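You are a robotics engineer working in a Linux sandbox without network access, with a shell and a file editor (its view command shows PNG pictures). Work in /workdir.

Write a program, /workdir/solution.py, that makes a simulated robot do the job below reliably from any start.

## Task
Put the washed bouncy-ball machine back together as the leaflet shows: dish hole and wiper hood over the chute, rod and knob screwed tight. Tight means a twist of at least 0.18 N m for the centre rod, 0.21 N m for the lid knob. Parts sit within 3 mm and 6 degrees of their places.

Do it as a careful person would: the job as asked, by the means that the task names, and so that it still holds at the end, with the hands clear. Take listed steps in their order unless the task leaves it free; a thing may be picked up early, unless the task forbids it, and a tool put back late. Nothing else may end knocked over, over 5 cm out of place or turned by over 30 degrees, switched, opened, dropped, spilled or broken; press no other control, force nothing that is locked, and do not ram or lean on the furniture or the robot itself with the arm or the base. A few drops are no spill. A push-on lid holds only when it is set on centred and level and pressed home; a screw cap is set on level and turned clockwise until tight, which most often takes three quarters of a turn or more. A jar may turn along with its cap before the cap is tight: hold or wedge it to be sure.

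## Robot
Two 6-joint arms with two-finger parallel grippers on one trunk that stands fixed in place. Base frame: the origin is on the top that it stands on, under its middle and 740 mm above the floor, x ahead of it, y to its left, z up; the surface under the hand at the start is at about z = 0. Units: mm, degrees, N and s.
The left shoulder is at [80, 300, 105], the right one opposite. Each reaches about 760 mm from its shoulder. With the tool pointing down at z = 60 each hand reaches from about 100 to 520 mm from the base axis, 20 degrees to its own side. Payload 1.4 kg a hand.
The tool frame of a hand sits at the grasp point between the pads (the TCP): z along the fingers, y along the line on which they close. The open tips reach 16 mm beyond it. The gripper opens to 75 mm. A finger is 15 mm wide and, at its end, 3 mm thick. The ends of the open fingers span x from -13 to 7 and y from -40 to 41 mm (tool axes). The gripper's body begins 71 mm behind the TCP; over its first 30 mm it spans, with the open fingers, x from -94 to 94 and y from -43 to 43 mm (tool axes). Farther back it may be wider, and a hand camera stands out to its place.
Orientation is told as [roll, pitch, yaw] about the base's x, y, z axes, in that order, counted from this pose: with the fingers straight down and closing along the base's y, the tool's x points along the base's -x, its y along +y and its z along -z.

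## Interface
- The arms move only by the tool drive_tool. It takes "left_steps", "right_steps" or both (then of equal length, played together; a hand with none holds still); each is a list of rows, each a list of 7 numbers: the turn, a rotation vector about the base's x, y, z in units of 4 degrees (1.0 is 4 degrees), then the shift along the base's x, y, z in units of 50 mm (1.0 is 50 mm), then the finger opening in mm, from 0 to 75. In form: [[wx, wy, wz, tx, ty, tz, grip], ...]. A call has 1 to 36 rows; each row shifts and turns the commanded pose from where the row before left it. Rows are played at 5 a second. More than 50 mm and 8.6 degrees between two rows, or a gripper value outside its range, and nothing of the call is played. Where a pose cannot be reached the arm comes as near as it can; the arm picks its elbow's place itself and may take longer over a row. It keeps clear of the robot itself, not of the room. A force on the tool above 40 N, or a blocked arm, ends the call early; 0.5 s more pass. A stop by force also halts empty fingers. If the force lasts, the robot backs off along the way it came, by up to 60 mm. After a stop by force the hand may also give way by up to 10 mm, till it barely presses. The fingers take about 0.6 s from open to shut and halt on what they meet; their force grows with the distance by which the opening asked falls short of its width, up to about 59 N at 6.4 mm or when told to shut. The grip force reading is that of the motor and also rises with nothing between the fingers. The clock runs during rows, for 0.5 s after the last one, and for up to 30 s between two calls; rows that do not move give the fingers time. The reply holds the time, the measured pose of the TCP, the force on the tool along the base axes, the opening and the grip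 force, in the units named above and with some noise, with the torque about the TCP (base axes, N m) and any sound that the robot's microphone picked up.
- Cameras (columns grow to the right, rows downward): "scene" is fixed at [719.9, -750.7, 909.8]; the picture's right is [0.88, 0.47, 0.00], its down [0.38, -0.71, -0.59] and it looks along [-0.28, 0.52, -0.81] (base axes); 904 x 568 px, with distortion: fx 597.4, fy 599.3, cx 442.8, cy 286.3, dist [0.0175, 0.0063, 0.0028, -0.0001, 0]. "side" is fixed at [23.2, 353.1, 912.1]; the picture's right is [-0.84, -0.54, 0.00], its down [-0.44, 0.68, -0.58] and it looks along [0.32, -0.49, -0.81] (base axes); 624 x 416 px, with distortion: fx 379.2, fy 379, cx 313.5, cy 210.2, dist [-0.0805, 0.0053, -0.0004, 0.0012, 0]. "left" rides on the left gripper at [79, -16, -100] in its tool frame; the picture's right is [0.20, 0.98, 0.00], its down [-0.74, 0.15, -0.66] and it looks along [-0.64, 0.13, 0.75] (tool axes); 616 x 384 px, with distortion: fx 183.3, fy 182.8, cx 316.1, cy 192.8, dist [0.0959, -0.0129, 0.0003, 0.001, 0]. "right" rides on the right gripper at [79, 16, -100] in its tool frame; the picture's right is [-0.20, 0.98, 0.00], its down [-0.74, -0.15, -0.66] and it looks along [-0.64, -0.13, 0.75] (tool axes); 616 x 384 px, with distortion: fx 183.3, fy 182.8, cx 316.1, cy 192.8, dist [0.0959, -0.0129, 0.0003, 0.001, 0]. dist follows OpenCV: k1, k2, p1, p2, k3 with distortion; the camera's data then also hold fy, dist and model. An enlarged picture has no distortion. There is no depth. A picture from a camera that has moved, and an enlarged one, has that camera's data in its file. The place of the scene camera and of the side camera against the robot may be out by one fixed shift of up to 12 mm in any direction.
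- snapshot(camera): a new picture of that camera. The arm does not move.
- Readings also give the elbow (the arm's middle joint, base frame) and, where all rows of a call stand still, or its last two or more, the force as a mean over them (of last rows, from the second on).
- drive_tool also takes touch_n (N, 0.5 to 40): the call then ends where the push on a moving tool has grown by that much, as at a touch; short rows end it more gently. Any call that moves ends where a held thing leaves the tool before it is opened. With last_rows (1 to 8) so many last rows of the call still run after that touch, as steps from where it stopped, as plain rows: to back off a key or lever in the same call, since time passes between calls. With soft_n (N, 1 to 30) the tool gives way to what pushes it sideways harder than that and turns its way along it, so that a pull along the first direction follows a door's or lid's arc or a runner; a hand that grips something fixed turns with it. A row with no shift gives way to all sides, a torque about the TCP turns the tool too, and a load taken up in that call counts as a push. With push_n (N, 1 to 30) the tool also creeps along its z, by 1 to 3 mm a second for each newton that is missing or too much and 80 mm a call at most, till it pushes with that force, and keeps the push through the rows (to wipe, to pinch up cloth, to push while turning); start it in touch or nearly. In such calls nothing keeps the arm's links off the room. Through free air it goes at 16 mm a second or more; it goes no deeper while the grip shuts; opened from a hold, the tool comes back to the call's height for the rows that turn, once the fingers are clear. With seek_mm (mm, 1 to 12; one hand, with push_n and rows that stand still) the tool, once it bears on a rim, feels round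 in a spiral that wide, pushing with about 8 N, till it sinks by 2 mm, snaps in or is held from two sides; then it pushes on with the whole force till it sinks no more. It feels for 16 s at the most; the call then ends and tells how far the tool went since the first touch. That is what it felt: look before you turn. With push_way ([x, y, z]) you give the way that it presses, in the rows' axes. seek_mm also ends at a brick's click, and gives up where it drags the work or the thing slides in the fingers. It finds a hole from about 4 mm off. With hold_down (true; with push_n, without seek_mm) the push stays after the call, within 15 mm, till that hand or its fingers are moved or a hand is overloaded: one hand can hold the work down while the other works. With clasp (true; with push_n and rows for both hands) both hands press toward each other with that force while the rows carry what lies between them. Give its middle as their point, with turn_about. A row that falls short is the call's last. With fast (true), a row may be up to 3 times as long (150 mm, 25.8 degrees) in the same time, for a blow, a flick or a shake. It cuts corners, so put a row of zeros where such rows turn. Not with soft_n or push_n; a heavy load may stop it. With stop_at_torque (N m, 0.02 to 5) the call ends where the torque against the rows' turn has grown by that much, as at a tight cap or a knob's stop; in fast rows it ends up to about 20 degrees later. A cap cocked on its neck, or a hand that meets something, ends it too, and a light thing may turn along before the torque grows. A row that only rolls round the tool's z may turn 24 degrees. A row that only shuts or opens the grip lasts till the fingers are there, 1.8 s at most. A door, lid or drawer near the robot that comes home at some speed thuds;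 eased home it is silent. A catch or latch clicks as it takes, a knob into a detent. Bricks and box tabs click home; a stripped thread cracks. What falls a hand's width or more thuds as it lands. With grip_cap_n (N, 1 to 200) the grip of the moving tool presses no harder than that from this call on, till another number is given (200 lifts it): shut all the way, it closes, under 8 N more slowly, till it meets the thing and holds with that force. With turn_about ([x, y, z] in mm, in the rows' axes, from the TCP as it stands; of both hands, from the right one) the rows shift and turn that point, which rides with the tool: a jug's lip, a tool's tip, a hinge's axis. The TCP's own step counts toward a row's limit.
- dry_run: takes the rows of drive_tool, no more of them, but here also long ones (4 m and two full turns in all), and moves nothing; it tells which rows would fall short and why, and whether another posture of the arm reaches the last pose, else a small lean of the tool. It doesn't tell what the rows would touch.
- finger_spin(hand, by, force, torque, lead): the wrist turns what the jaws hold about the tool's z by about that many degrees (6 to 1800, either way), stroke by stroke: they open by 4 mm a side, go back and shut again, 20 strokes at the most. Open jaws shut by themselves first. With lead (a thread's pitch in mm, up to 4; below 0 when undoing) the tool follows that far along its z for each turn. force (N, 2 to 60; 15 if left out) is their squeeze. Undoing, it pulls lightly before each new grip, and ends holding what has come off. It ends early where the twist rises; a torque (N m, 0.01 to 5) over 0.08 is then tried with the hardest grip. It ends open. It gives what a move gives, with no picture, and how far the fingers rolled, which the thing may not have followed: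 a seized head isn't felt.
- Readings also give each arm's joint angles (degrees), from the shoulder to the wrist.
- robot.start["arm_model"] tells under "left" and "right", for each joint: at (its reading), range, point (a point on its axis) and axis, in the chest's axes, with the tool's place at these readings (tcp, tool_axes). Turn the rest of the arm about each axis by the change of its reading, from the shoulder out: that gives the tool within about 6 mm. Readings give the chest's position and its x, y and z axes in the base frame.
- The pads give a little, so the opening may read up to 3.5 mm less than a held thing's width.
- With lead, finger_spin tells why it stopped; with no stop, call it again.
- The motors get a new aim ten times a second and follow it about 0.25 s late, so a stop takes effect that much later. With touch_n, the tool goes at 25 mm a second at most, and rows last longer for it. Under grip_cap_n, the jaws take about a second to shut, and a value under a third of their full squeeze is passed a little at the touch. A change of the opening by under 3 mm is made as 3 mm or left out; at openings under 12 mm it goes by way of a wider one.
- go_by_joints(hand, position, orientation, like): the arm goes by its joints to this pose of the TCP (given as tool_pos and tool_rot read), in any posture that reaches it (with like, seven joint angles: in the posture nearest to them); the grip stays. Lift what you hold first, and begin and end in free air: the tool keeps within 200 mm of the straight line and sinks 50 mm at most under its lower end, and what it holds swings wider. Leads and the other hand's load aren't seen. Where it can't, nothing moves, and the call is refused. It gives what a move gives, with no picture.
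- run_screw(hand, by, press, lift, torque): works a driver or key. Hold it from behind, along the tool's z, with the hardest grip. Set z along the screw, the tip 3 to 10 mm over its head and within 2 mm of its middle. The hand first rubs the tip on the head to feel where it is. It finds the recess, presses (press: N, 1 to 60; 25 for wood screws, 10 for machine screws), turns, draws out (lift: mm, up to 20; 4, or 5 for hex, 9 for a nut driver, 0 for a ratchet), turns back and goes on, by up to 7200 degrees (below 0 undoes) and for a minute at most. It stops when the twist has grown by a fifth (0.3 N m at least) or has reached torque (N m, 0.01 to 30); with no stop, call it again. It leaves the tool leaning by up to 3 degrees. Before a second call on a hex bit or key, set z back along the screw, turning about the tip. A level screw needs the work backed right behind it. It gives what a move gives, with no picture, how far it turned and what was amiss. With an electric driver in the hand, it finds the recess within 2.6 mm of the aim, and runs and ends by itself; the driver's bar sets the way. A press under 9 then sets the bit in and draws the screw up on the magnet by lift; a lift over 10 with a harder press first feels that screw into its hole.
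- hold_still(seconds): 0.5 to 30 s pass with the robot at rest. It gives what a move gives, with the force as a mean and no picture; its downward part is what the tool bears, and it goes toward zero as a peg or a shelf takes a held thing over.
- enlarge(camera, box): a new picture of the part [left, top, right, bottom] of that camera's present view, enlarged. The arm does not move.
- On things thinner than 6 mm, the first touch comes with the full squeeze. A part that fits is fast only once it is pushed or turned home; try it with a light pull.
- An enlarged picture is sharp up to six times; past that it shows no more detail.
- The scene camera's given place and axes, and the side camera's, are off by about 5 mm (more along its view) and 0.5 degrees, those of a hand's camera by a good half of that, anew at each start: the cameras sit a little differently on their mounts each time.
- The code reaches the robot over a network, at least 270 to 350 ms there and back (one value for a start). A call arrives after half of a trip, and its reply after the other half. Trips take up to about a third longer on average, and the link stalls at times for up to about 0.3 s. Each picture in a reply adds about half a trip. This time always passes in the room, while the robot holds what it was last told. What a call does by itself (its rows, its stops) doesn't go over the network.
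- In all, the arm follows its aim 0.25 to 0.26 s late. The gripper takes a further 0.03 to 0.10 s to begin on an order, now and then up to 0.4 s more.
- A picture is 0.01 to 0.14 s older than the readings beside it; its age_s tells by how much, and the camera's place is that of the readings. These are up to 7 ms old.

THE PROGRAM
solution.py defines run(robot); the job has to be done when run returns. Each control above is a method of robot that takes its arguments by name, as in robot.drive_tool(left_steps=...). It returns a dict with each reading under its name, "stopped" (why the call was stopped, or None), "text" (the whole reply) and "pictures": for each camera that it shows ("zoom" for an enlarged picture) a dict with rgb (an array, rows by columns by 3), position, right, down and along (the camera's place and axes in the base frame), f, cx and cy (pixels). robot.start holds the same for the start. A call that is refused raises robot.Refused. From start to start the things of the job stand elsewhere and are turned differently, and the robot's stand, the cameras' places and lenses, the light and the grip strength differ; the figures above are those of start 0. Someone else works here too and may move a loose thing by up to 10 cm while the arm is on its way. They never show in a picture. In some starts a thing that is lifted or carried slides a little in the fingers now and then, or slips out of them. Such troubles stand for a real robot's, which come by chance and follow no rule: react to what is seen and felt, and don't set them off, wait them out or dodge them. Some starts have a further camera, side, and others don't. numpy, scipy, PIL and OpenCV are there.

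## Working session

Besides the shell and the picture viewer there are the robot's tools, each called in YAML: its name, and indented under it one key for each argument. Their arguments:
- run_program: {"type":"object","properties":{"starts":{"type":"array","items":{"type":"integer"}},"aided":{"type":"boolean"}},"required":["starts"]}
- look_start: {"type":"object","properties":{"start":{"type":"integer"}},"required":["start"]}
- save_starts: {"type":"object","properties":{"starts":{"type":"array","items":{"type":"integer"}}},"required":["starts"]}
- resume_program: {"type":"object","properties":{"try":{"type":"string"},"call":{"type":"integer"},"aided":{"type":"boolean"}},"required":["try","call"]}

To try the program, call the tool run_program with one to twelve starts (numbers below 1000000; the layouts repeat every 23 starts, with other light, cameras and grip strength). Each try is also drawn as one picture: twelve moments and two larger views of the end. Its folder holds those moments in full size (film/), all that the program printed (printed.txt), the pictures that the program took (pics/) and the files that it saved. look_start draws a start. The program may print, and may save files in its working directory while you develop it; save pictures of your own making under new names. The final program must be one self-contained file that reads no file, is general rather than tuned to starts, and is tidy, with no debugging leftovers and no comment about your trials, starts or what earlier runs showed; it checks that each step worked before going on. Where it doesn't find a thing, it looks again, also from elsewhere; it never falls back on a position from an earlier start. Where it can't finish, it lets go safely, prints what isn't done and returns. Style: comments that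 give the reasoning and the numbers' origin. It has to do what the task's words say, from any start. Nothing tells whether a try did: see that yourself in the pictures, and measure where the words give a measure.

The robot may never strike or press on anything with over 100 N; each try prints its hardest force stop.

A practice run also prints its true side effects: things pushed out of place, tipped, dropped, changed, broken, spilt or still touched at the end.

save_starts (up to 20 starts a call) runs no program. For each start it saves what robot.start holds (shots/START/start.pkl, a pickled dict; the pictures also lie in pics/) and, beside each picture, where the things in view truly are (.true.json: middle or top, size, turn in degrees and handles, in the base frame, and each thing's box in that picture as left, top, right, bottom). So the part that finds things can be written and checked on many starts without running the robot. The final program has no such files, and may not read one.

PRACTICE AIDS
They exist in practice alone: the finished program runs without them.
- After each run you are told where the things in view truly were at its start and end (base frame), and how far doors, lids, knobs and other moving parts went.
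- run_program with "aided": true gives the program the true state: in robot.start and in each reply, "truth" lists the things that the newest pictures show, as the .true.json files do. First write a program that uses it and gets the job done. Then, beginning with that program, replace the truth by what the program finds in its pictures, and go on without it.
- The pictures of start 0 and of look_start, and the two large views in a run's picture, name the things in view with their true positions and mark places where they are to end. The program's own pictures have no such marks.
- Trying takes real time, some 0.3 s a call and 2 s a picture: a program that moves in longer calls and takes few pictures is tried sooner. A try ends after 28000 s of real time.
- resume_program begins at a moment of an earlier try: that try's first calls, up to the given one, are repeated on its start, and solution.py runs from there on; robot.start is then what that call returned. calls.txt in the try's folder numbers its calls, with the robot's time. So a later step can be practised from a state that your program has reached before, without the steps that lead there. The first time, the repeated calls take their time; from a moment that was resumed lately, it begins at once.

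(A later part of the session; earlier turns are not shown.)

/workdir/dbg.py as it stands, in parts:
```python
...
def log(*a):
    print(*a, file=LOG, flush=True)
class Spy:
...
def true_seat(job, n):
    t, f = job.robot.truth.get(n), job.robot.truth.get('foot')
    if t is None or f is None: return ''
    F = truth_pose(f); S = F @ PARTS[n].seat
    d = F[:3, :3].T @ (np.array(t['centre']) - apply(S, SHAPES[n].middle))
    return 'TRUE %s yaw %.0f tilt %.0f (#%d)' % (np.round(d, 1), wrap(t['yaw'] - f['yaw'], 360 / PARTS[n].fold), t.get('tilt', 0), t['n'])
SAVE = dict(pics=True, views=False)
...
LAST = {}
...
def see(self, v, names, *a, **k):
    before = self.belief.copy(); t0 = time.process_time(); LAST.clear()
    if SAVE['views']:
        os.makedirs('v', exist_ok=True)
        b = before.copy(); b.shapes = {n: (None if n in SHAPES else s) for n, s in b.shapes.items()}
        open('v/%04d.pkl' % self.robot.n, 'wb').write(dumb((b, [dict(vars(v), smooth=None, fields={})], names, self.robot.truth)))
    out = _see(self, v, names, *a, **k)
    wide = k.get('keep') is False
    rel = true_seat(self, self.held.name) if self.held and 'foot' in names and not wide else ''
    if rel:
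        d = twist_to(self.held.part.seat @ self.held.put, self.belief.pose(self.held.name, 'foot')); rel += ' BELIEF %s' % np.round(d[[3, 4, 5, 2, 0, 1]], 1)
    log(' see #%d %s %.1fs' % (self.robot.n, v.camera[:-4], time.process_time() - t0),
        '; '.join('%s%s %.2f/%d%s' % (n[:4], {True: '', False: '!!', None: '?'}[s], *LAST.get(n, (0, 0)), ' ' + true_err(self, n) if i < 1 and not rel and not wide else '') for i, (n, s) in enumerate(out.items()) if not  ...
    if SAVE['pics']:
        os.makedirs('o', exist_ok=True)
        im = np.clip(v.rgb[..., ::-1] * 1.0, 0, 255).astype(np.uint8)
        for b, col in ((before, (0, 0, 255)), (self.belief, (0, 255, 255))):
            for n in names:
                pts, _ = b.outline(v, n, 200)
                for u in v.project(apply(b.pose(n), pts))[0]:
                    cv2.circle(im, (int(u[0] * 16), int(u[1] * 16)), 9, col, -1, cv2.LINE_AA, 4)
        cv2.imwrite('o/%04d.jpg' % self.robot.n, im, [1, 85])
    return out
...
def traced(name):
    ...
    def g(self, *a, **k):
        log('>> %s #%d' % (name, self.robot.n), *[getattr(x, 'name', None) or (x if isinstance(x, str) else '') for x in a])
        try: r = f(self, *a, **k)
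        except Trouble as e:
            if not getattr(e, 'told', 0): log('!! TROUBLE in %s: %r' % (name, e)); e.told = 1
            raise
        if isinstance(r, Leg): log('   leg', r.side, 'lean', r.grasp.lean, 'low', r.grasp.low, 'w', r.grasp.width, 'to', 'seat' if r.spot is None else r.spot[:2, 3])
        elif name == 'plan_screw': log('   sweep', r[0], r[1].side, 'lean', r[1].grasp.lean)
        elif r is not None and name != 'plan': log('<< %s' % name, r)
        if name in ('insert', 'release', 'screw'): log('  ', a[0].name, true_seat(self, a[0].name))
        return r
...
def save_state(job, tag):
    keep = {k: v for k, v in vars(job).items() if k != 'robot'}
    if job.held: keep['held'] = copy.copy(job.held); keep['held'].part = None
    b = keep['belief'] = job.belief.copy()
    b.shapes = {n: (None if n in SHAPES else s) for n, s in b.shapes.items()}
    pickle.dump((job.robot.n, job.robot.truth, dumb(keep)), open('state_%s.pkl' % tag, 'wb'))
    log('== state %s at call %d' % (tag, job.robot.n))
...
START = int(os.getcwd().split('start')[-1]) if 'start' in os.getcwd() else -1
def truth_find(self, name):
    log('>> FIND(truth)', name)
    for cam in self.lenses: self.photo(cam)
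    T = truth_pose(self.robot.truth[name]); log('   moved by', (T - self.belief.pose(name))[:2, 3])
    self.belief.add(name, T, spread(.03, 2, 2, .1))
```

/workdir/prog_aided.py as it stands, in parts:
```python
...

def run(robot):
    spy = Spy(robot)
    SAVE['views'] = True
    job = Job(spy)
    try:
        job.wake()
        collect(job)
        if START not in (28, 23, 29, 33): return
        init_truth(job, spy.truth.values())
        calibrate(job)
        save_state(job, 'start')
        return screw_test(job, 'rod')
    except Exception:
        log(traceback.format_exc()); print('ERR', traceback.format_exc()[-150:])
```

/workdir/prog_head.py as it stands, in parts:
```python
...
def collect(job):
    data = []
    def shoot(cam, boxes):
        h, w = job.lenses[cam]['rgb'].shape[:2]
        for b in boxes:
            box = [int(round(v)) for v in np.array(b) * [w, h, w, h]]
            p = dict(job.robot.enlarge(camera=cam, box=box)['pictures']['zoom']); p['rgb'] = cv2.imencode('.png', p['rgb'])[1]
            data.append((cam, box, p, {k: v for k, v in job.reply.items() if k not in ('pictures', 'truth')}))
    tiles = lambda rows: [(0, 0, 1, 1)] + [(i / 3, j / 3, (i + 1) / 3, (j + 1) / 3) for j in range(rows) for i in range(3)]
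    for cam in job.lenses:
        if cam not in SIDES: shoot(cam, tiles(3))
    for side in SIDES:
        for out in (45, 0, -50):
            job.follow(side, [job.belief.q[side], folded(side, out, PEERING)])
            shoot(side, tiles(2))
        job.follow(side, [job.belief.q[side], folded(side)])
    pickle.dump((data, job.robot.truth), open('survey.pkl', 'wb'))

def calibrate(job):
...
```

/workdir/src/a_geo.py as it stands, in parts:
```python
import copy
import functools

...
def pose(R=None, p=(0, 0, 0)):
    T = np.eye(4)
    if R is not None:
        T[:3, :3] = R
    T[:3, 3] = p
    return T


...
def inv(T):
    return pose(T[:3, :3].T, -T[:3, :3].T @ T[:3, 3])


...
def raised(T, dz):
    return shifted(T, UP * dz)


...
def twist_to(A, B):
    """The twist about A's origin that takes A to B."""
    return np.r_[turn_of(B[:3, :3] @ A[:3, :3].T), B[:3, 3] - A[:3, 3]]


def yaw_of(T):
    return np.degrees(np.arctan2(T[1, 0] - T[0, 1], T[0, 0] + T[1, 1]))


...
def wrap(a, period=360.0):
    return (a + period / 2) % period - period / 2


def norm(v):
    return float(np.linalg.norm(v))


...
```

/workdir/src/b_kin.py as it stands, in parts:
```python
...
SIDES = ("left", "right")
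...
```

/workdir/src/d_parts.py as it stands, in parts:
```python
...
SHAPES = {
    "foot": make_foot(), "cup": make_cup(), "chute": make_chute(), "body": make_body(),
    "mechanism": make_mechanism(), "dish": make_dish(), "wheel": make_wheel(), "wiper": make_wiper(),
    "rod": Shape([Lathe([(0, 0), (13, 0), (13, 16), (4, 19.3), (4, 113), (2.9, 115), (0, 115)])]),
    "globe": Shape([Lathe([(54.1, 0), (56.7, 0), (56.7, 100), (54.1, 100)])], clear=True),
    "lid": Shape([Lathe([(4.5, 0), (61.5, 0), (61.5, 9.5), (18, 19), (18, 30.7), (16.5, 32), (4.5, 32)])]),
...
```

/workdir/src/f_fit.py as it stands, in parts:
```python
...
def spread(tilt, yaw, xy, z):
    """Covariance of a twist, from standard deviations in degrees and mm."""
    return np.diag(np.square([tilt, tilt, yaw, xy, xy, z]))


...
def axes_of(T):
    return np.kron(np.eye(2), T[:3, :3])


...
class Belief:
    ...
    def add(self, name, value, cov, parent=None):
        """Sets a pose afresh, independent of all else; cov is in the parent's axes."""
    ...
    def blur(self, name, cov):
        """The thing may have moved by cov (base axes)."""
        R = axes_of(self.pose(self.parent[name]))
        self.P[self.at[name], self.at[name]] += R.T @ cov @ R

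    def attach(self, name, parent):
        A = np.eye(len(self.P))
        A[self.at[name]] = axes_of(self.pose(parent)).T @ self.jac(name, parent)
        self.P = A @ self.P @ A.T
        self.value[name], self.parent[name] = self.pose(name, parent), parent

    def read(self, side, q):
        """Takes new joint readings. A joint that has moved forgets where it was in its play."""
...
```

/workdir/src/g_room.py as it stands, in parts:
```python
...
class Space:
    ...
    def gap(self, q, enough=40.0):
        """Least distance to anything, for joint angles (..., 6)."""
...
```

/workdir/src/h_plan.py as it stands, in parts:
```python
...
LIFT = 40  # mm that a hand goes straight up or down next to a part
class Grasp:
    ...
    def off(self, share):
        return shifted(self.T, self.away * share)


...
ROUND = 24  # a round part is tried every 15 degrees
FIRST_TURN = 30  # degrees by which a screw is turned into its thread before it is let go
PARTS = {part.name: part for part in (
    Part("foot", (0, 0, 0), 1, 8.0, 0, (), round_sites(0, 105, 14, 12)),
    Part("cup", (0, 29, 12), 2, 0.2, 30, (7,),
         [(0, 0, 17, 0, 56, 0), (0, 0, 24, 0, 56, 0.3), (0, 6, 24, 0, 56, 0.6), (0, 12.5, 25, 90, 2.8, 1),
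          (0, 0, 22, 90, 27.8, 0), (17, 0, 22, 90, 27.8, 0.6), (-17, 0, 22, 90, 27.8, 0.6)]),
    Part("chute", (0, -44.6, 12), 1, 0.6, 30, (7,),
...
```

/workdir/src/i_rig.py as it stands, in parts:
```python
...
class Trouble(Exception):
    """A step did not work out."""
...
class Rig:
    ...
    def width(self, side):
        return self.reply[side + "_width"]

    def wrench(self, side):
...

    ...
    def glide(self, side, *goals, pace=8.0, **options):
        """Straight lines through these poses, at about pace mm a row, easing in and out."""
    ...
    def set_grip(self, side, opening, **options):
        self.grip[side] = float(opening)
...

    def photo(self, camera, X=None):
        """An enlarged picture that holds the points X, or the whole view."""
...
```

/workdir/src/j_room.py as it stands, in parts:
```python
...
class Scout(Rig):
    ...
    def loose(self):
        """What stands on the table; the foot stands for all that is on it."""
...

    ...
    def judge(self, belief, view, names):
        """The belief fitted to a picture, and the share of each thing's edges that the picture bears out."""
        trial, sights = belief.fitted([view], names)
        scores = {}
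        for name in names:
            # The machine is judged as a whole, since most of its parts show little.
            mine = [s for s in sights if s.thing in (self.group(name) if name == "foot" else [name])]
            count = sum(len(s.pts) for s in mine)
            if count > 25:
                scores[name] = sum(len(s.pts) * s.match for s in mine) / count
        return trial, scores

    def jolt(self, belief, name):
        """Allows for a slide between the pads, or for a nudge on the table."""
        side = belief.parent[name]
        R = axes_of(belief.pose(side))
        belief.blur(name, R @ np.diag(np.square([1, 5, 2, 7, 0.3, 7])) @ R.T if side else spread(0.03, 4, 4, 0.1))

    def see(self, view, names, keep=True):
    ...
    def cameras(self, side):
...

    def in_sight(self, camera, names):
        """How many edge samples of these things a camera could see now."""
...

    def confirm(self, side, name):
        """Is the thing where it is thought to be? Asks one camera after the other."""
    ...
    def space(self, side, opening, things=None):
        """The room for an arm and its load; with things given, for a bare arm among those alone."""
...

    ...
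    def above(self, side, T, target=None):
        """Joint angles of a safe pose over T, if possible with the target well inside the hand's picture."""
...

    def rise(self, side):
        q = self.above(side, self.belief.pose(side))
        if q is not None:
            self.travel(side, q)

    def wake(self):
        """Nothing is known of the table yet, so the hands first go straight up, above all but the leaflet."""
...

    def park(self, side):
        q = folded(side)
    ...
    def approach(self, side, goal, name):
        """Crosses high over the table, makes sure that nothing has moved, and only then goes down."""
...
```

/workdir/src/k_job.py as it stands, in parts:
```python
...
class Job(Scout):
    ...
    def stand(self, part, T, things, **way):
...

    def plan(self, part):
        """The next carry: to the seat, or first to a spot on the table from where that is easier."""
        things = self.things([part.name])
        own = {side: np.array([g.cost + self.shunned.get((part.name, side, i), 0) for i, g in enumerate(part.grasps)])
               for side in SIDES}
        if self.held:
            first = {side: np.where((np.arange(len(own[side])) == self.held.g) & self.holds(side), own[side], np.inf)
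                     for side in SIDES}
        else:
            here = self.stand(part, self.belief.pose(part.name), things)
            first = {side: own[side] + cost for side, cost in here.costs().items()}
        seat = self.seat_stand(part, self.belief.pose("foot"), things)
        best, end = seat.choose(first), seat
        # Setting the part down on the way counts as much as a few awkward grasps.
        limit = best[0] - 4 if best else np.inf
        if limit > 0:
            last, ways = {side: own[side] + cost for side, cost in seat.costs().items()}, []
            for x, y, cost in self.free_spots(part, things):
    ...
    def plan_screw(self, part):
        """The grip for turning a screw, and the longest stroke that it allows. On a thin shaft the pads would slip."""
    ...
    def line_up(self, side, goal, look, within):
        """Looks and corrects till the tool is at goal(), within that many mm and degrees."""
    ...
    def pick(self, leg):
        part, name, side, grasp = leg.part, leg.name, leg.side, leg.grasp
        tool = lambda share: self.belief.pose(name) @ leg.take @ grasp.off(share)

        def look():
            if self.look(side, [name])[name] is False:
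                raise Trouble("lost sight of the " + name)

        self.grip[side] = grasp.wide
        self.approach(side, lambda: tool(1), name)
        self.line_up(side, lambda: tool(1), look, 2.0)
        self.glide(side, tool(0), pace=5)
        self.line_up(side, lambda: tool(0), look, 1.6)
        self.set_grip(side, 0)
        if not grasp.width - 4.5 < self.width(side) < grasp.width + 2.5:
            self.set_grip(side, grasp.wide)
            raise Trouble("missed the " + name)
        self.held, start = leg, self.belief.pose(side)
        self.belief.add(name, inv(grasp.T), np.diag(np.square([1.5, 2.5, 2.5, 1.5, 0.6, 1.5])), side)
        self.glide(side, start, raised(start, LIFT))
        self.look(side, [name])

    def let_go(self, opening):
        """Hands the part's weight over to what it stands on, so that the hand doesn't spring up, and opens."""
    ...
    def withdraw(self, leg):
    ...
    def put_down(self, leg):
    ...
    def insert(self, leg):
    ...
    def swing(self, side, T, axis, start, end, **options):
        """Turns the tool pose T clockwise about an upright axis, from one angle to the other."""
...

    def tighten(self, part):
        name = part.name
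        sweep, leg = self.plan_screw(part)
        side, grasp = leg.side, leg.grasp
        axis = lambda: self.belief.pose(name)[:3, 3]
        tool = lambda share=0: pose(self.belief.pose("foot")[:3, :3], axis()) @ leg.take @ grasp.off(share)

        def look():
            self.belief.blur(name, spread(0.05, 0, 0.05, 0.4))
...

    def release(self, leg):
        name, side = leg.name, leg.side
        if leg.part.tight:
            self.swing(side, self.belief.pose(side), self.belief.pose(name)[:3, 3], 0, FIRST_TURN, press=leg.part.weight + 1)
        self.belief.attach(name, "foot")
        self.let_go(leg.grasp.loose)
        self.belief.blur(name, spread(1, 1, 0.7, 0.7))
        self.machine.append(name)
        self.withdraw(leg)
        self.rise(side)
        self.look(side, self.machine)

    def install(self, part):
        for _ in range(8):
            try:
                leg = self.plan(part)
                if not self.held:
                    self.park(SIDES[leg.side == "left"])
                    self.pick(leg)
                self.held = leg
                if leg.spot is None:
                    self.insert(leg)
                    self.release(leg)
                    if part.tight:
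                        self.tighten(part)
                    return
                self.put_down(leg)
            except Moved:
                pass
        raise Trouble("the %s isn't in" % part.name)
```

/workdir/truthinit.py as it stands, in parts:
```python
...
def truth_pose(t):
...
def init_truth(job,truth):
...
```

```bash
cd /workdir; python3 - <<'E'
p='src/j_room.py'; s=open(p).read()
s=s.replace("                scores[name] = sum(len(s.pts) * s.match for s in mine) / count","""                # Glass shows only some of its edges, by chance as well as in a true fit.
                scores[name] = sum(len(s.pts) * s.match for s in mine) / count * (1.4 if belief.shapes[name].clear else 1)""")
open(p,'w').write(s)

p='src/k_job.py'; s=open(p).read()
a=s.index('    def tighten(self'); 
s=s[:a]+'''    def release(self, leg):
        part, name, side = leg.part, leg.name, leg.side
        if part.tight:
            self.swing(side, self.belief.pose(side), self.belief.pose(name)[:3, 3], 0, FIRST_TURN, press=part.weight + 1)
        self.belief.attach(name, "foot")
        self.let_go(leg.grasp.loose)
        self.belief.blur(name, spread(1.2, 1.5, 0.8, 1))
        self.machine.append(name)
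        self.withdraw(leg)
        self.rise(side, name)
        for camera in self.cameras(side):
            if self.in_sight(camera, [name]) > 30 and self.look(camera, self.machine)[name] and self.seated(part):
                return
        self.machine.remove(name)
        self.belief.attach(name, None)
        raise Trouble("the %s didn't stay in its place" % name)

    def seated(self, part):
        """Is it within the task's 3 mm and 6 degrees, with something to spare for the error of looking?"""
        miss = twist_to(part.seat, self.belief.pose(part.name, "foot"))
        return (norm(miss[3:5]) < 2.5 and abs(miss[5]) < 2.2 and norm(miss[:2]) < 3.5
                and (part.fold == ROUND or abs(wrap(yaw_of(self.belief.pose(part.name, "foot")), 360 / part.fold)) < 5))

    # ---- screwing

    def tighten(self, leg, sweep):
        part, name, side, grasp = leg.part, leg.name, leg.side, leg.grasp
        axis = lambda: self.belief.pose(name)[:3, 3]
        tool = lambda share=0: pose(self.belief.pose("foot")[:3, :3], axis()) @ leg.take @ grasp.off(share)

        def look():
            self.belief.blur(name, spread(0.05, 0, 0.05, 0.4))
            self.belief.blur("foot", spread(0.02, 0.5, 0.3, 0.02))
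            if self.look(side, self.machine, axis() + 70 * np.vstack([np.eye(3), -np.eye(3)]))["foot"] is False:
                raise Trouble("lost sight of the machine")

        self.grip[side] = grasp.wide
        self.approach(side, lambda: tool(1), "foot")
        self.line_up(side, lambda: tool(1), look, 2.0)
        self.glide(side, tool(), pace=5)
        self.line_up(side, tool, look, 1.5)
        firm = 0
        for turned in range(0, int(360 * (part.thread + 2) / PITCH), sweep):
            self.set_grip(side, 0)
            if abs(self.width(side) - grasp.width) > 4:
                raise Trouble("missed the " + name)
            # Near the thread's end the twist is read every few degrees. It reads up to 0.13 N m of mere friction.
            left = min(self.belief.value[name][2, 3] - part.seat[2, 3], -PITCH * turned / 360) + part.thread
            marks = np.linspace(0, sweep, 2 if left > 1.5 else sweep // 15 + 1)
            for start, end in zip(marks, marks[1:]):
                stopped = self.swing(side, tool(), axis(), start, end, stop_at_torque=0.6)
                firm += self.wrench(side)[2] > part.tight + 0.13 or (left < 1.5 and "torque" in str(stopped))
                if stopped or firm == 3:
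                    break
            self.set_grip(side, grasp.wide)
            self.swing(side, tool(), axis(), yaw_of(tool() @ inv(self.belief.pose(side))), 0)
            look()
            if firm == 3:
                self.withdraw(leg)
                return
        raise Trouble("the %s doesn't get tight" % name)

    # ---- the steps, and what to do after a mishap

    def back_out(self, leg):
        """Takes the hand, with its load if it still has one, away from what it was working on."""
        name, side = leg.name, leg.side
        if self.held and self.width(side) < max(0.7, leg.grasp.width - 5):
            self.held = None
            self.forget(name)
        if self.held:
            self.glide(side, raised(self.belief.pose(side), self.lift_for(leg.part)), pace=5, free=False)
        else:
            if self.grip[side] == 0:
                self.set_grip(side, leg.grasp.loose)
            if self.space(side, self.grip[side]).gap(self.belief.q[side]) < 15:
                self.withdraw(leg)

    def recover(self, leg):
        name, side = leg.name, leg.side
        self.shunned[name, side, leg.g] = self.shunned.get((name, side, leg.g), 0) + 2
        for step in (lambda: self.back_out(leg), lambda: self.rise(side)):
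            with contextlib.suppress(Trouble):
                step()
        if self.held:
            self.jolt(self.belief, name, 2)
            self.look(side, [name])
        elif name not in self.machine and not (name in self.belief.shapes and self.confirm(side, name)):
            self.find(name)
        if self.confirm(side, "foot") is False:
            self.find("foot")

    def install(self, part):
        """Carries a part to its seat and, if it is a screw, tightens it."""
        mishaps = 0
        for _ in range(30):
            sweep, leg = self.plan_screw(part) if part.name in self.machine else (0, self.plan(part))
            try:
                self.park(SIDES[leg.side == "left"])
                if sweep:
                    return self.tighten(leg, sweep)
                if not self.held:
                    self.pick(leg)
                self.held = leg
                if leg.spot is not None:
                    self.put_down(leg)
                    continue
                self.insert(leg)
                self.release(leg)
                if not part.tight:
                    return
            except Moved:
                pass
            except Trouble:
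                mishaps += 1
                if mishaps > 8:
                    raise
                self.recover(leg)
        raise Trouble("the %s never gets to its place" % part.name)
'''
s=s.replace('''            here = self.stand(part, self.belief.pose(part.name), things)''','''            here = self.stand(part, self.belief.pose(part.name), things, lift=self.lift_for(part))''')
s=s.replace('''        self.glide(side, start, raised(start, LIFT))
        self.look(side, [name])''','''        self.glide(side, start, raised(start, lift))
        self.look(side, [name])''').replace("        self.held, start = leg, self.belief.pose(side)","        self.held, start, lift = leg, self.belief.pose(side), self.lift_for(part)")
s=s.replace('''    def plan(self, part):''','''    def lift_for(self, part):
        """How far a part has to go straight up from where it is to come free."""
        at = self.belief.pose(part.name, "foot")[:3, 3] - part.seat[:3, 3]
        top = part.over - at[2] if norm(at[:2]) < 40 else LIFT - self.belief.pose(part.name)[2, 3]
        return max(top, 5.0)

    def plan(self, part):''')
open(p,'w').write(s)

p='src/j_room.py'; s=open(p).read()
s=s.replace('''    def jolt(self, belief, name):
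        """Allows for a slide between the pads, or for a nudge on the table."""
        side = belief.parent[name]
        R = axes_of(belief.pose(side))
        belief.blur(name, R @ np.diag(np.square([1, 5, 2, 7, 0.3, 7])) @ R.T if side else spread(0.03, 4, 4, 0.1))
''','''    def jolt(self, belief, name, size=1):
        """Allows for a slide between the pads, or for a nudge on the table."""
        side = belief.parent[name]
        R = axes_of(belief.pose(side))
        belief.blur(name, size ** 2 * (R @ np.diag(np.square([1, 5, 2, 7, 0.3, 7])) @ R.T if side else spread(0.03, 4, 4, 0.1)))

    def forget(self, name):
        self.belief.attach(name, None)
        self.belief.shapes.pop(name, None)
''')
s=s.replace('''    def rise(self, side):
        q = self.above(side, self.belief.pose(side))''','''    def rise(self, side, name=None):
        q = self.above(side, self.belief.pose(side), name and self.belief.pose(name)[:3, 3])''')
open(p,'w').write(s)
p='src/a_geo.py'; s=open(p).read(); s=s.replace("import copy\n","import contextlib\nimport copy\n"); open(p,'w').write(s)
p='src/h_plan.py'; s=open(p).read(); s=s.replace("FIRST_TURN =","PITCH = 1.0  # mm that the M6 threads go down in a turn\nFIRST_TURN ="); open(p,'w').write(s)
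s=open('prog_head.py').read()
s=s.replace("""    T = truth_pose(self.robot.truth[name]); log('   moved by', (T - self.belief.pose(name))[:2, 3])
    self.belief.add(name, T, spread(.03, 2, 2, .1))""","""    t = self.robot.truth[name]; T = truth_pose(t); log('   moved by', (T - self.belief.pose(name))[:3, 3], t)
    if t['tilt'] > 3 or t['foot_top_z'][0] > 3: raise RuntimeError('tumbled ' + name)
    self.belief.add(name, T, spread(.03, 2, 2, .1)); self.belief.shapes[name] = SHAPES[name]""")
s=s.replace("""    for cam in job.lenses:
        if cam not in SIDES: job.see(job.photo(cam), job.loose())""","""    for cam in job.lenses:
        if cam not in SIDES: job.see(job.photo(cam), sorted(job.loose(), key=lambda n: -job.in_sight(cam, [n])))""")
open('prog_head.py','w').write(s)
open('prog_aided.py','w').write(s+'''
def run(robot):
    spy = Spy(robot)
    SAVE['views'] = True
    job = Job(spy)
    try:
        job.wake()
        if 35 <= START <= 45: collect(job)
        else:
            for cam in job.lenses: job.photo(cam)
        init_truth(job, spy.truth.values())
        calibrate(job)
        save_state(job, 'start')
        for name, part in list(PARTS.items())[1:]:
            job.install(part)
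            save_state(job, name)
        for side in SIDES: job.park(side)
    except Exception:
        log(traceback.format_exc()); print('ERR', traceback.format_exc().split('\\n')[-2][-100:])
''')
s=open('dbg.py').read()
s=s.replace("if name in ('insert', 'release', 'screw')","if name in ('insert', 'release', 'tighten')")
s=s.replace("S = F @ PARTS[n].seat","S = F @ raised(PARTS[n].seat, -PARTS[n].thread * (n in job.machine))")
s=s.replace("""for i, (n, s) in enumerate(out.items()) if not wide or s is False or (s and LAST[n][0] < .5))""","""for i, (n, s) in enumerate(out.items()) if (not wide and (i == 0 or s is not None)) or s is False or (s and LAST[n][0] < .5))""")
open('dbg.py','w').write(s)
E
python3 mk.py prog_aided.py; timeout 250 python3 mock.py 16; grep -n "TROUB\|Error\|== state" /tmp/mock/log.txt | head -20
```

```text
1964 lines
ERR solution.Trouble: the cup doesn't go in
19:== state start at call 22
90:!! TROUBLE in insert: Trouble("the cup doesn't go in")
149:!! TROUBLE in insert: Trouble("the cup doesn't go in")
208:!! TROUBLE in insert: Trouble("the cup doesn't go in")
267:!! TROUBLE in insert: Trouble("the cup doesn't go in")
326:!! TROUBLE in insert: Trouble("the cup doesn't go in")
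385:!! TROUBLE in insert: Trouble("the cup doesn't go in")
444:!! TROUBLE in insert: Trouble("the cup doesn't go in")
503:!! TROUBLE in insert: Trouble("the cup doesn't go in")
562:!! TROUBLE in insert: Trouble("the cup doesn't go in")
```

```bash
cd /workdir; wc -l src/*.py *.py; ls runs | tail -30
```

```text
    83 src/a_geo.py
    97 src/b_kin.py
   139 src/c_shape.py
   101 src/d_parts.py
   100 src/e_view.py
   229 src/f_fit.py
   166 src/g_room.py
   137 src/h_plan.py
   158 src/i_rig.py
   209 src/j_room.py
   337 src/k_job.py
    45 armfit.py
    47 armmodel.py
    39 calib0.py
    31 data0.py
   141 dbg.py
    20 dev.py
    93 dims.py
    52 fingerfit.py
     6 mk.py
    40 mock.py
    27 plantest.py
    56 prog_aided.py
    24 prog_dry.py
    28 prog_fr.py
    37 prog_head.py
    10 prog_r.py
    45 prog_screw.py
    30 pt.py
    22 replay.py
    12 sheet.py
     8 sheet2.py
  1963 solution.py
    10 truthinit.py
  4542 total
013_start5
014_start11
014_start20
014_start5
015_start1
015_start7
016_start0
016_start28
016_start34
017_start16
017_start20
017_start28
017_start4
017_start5
017_start9
018_start23
018_start24
018_start25
018_start26
018_start27
018_start28
018_start29
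018_start30
018_start31
018_start32
018_start33
018_start34
019_start23
020_start16
021_start16
```

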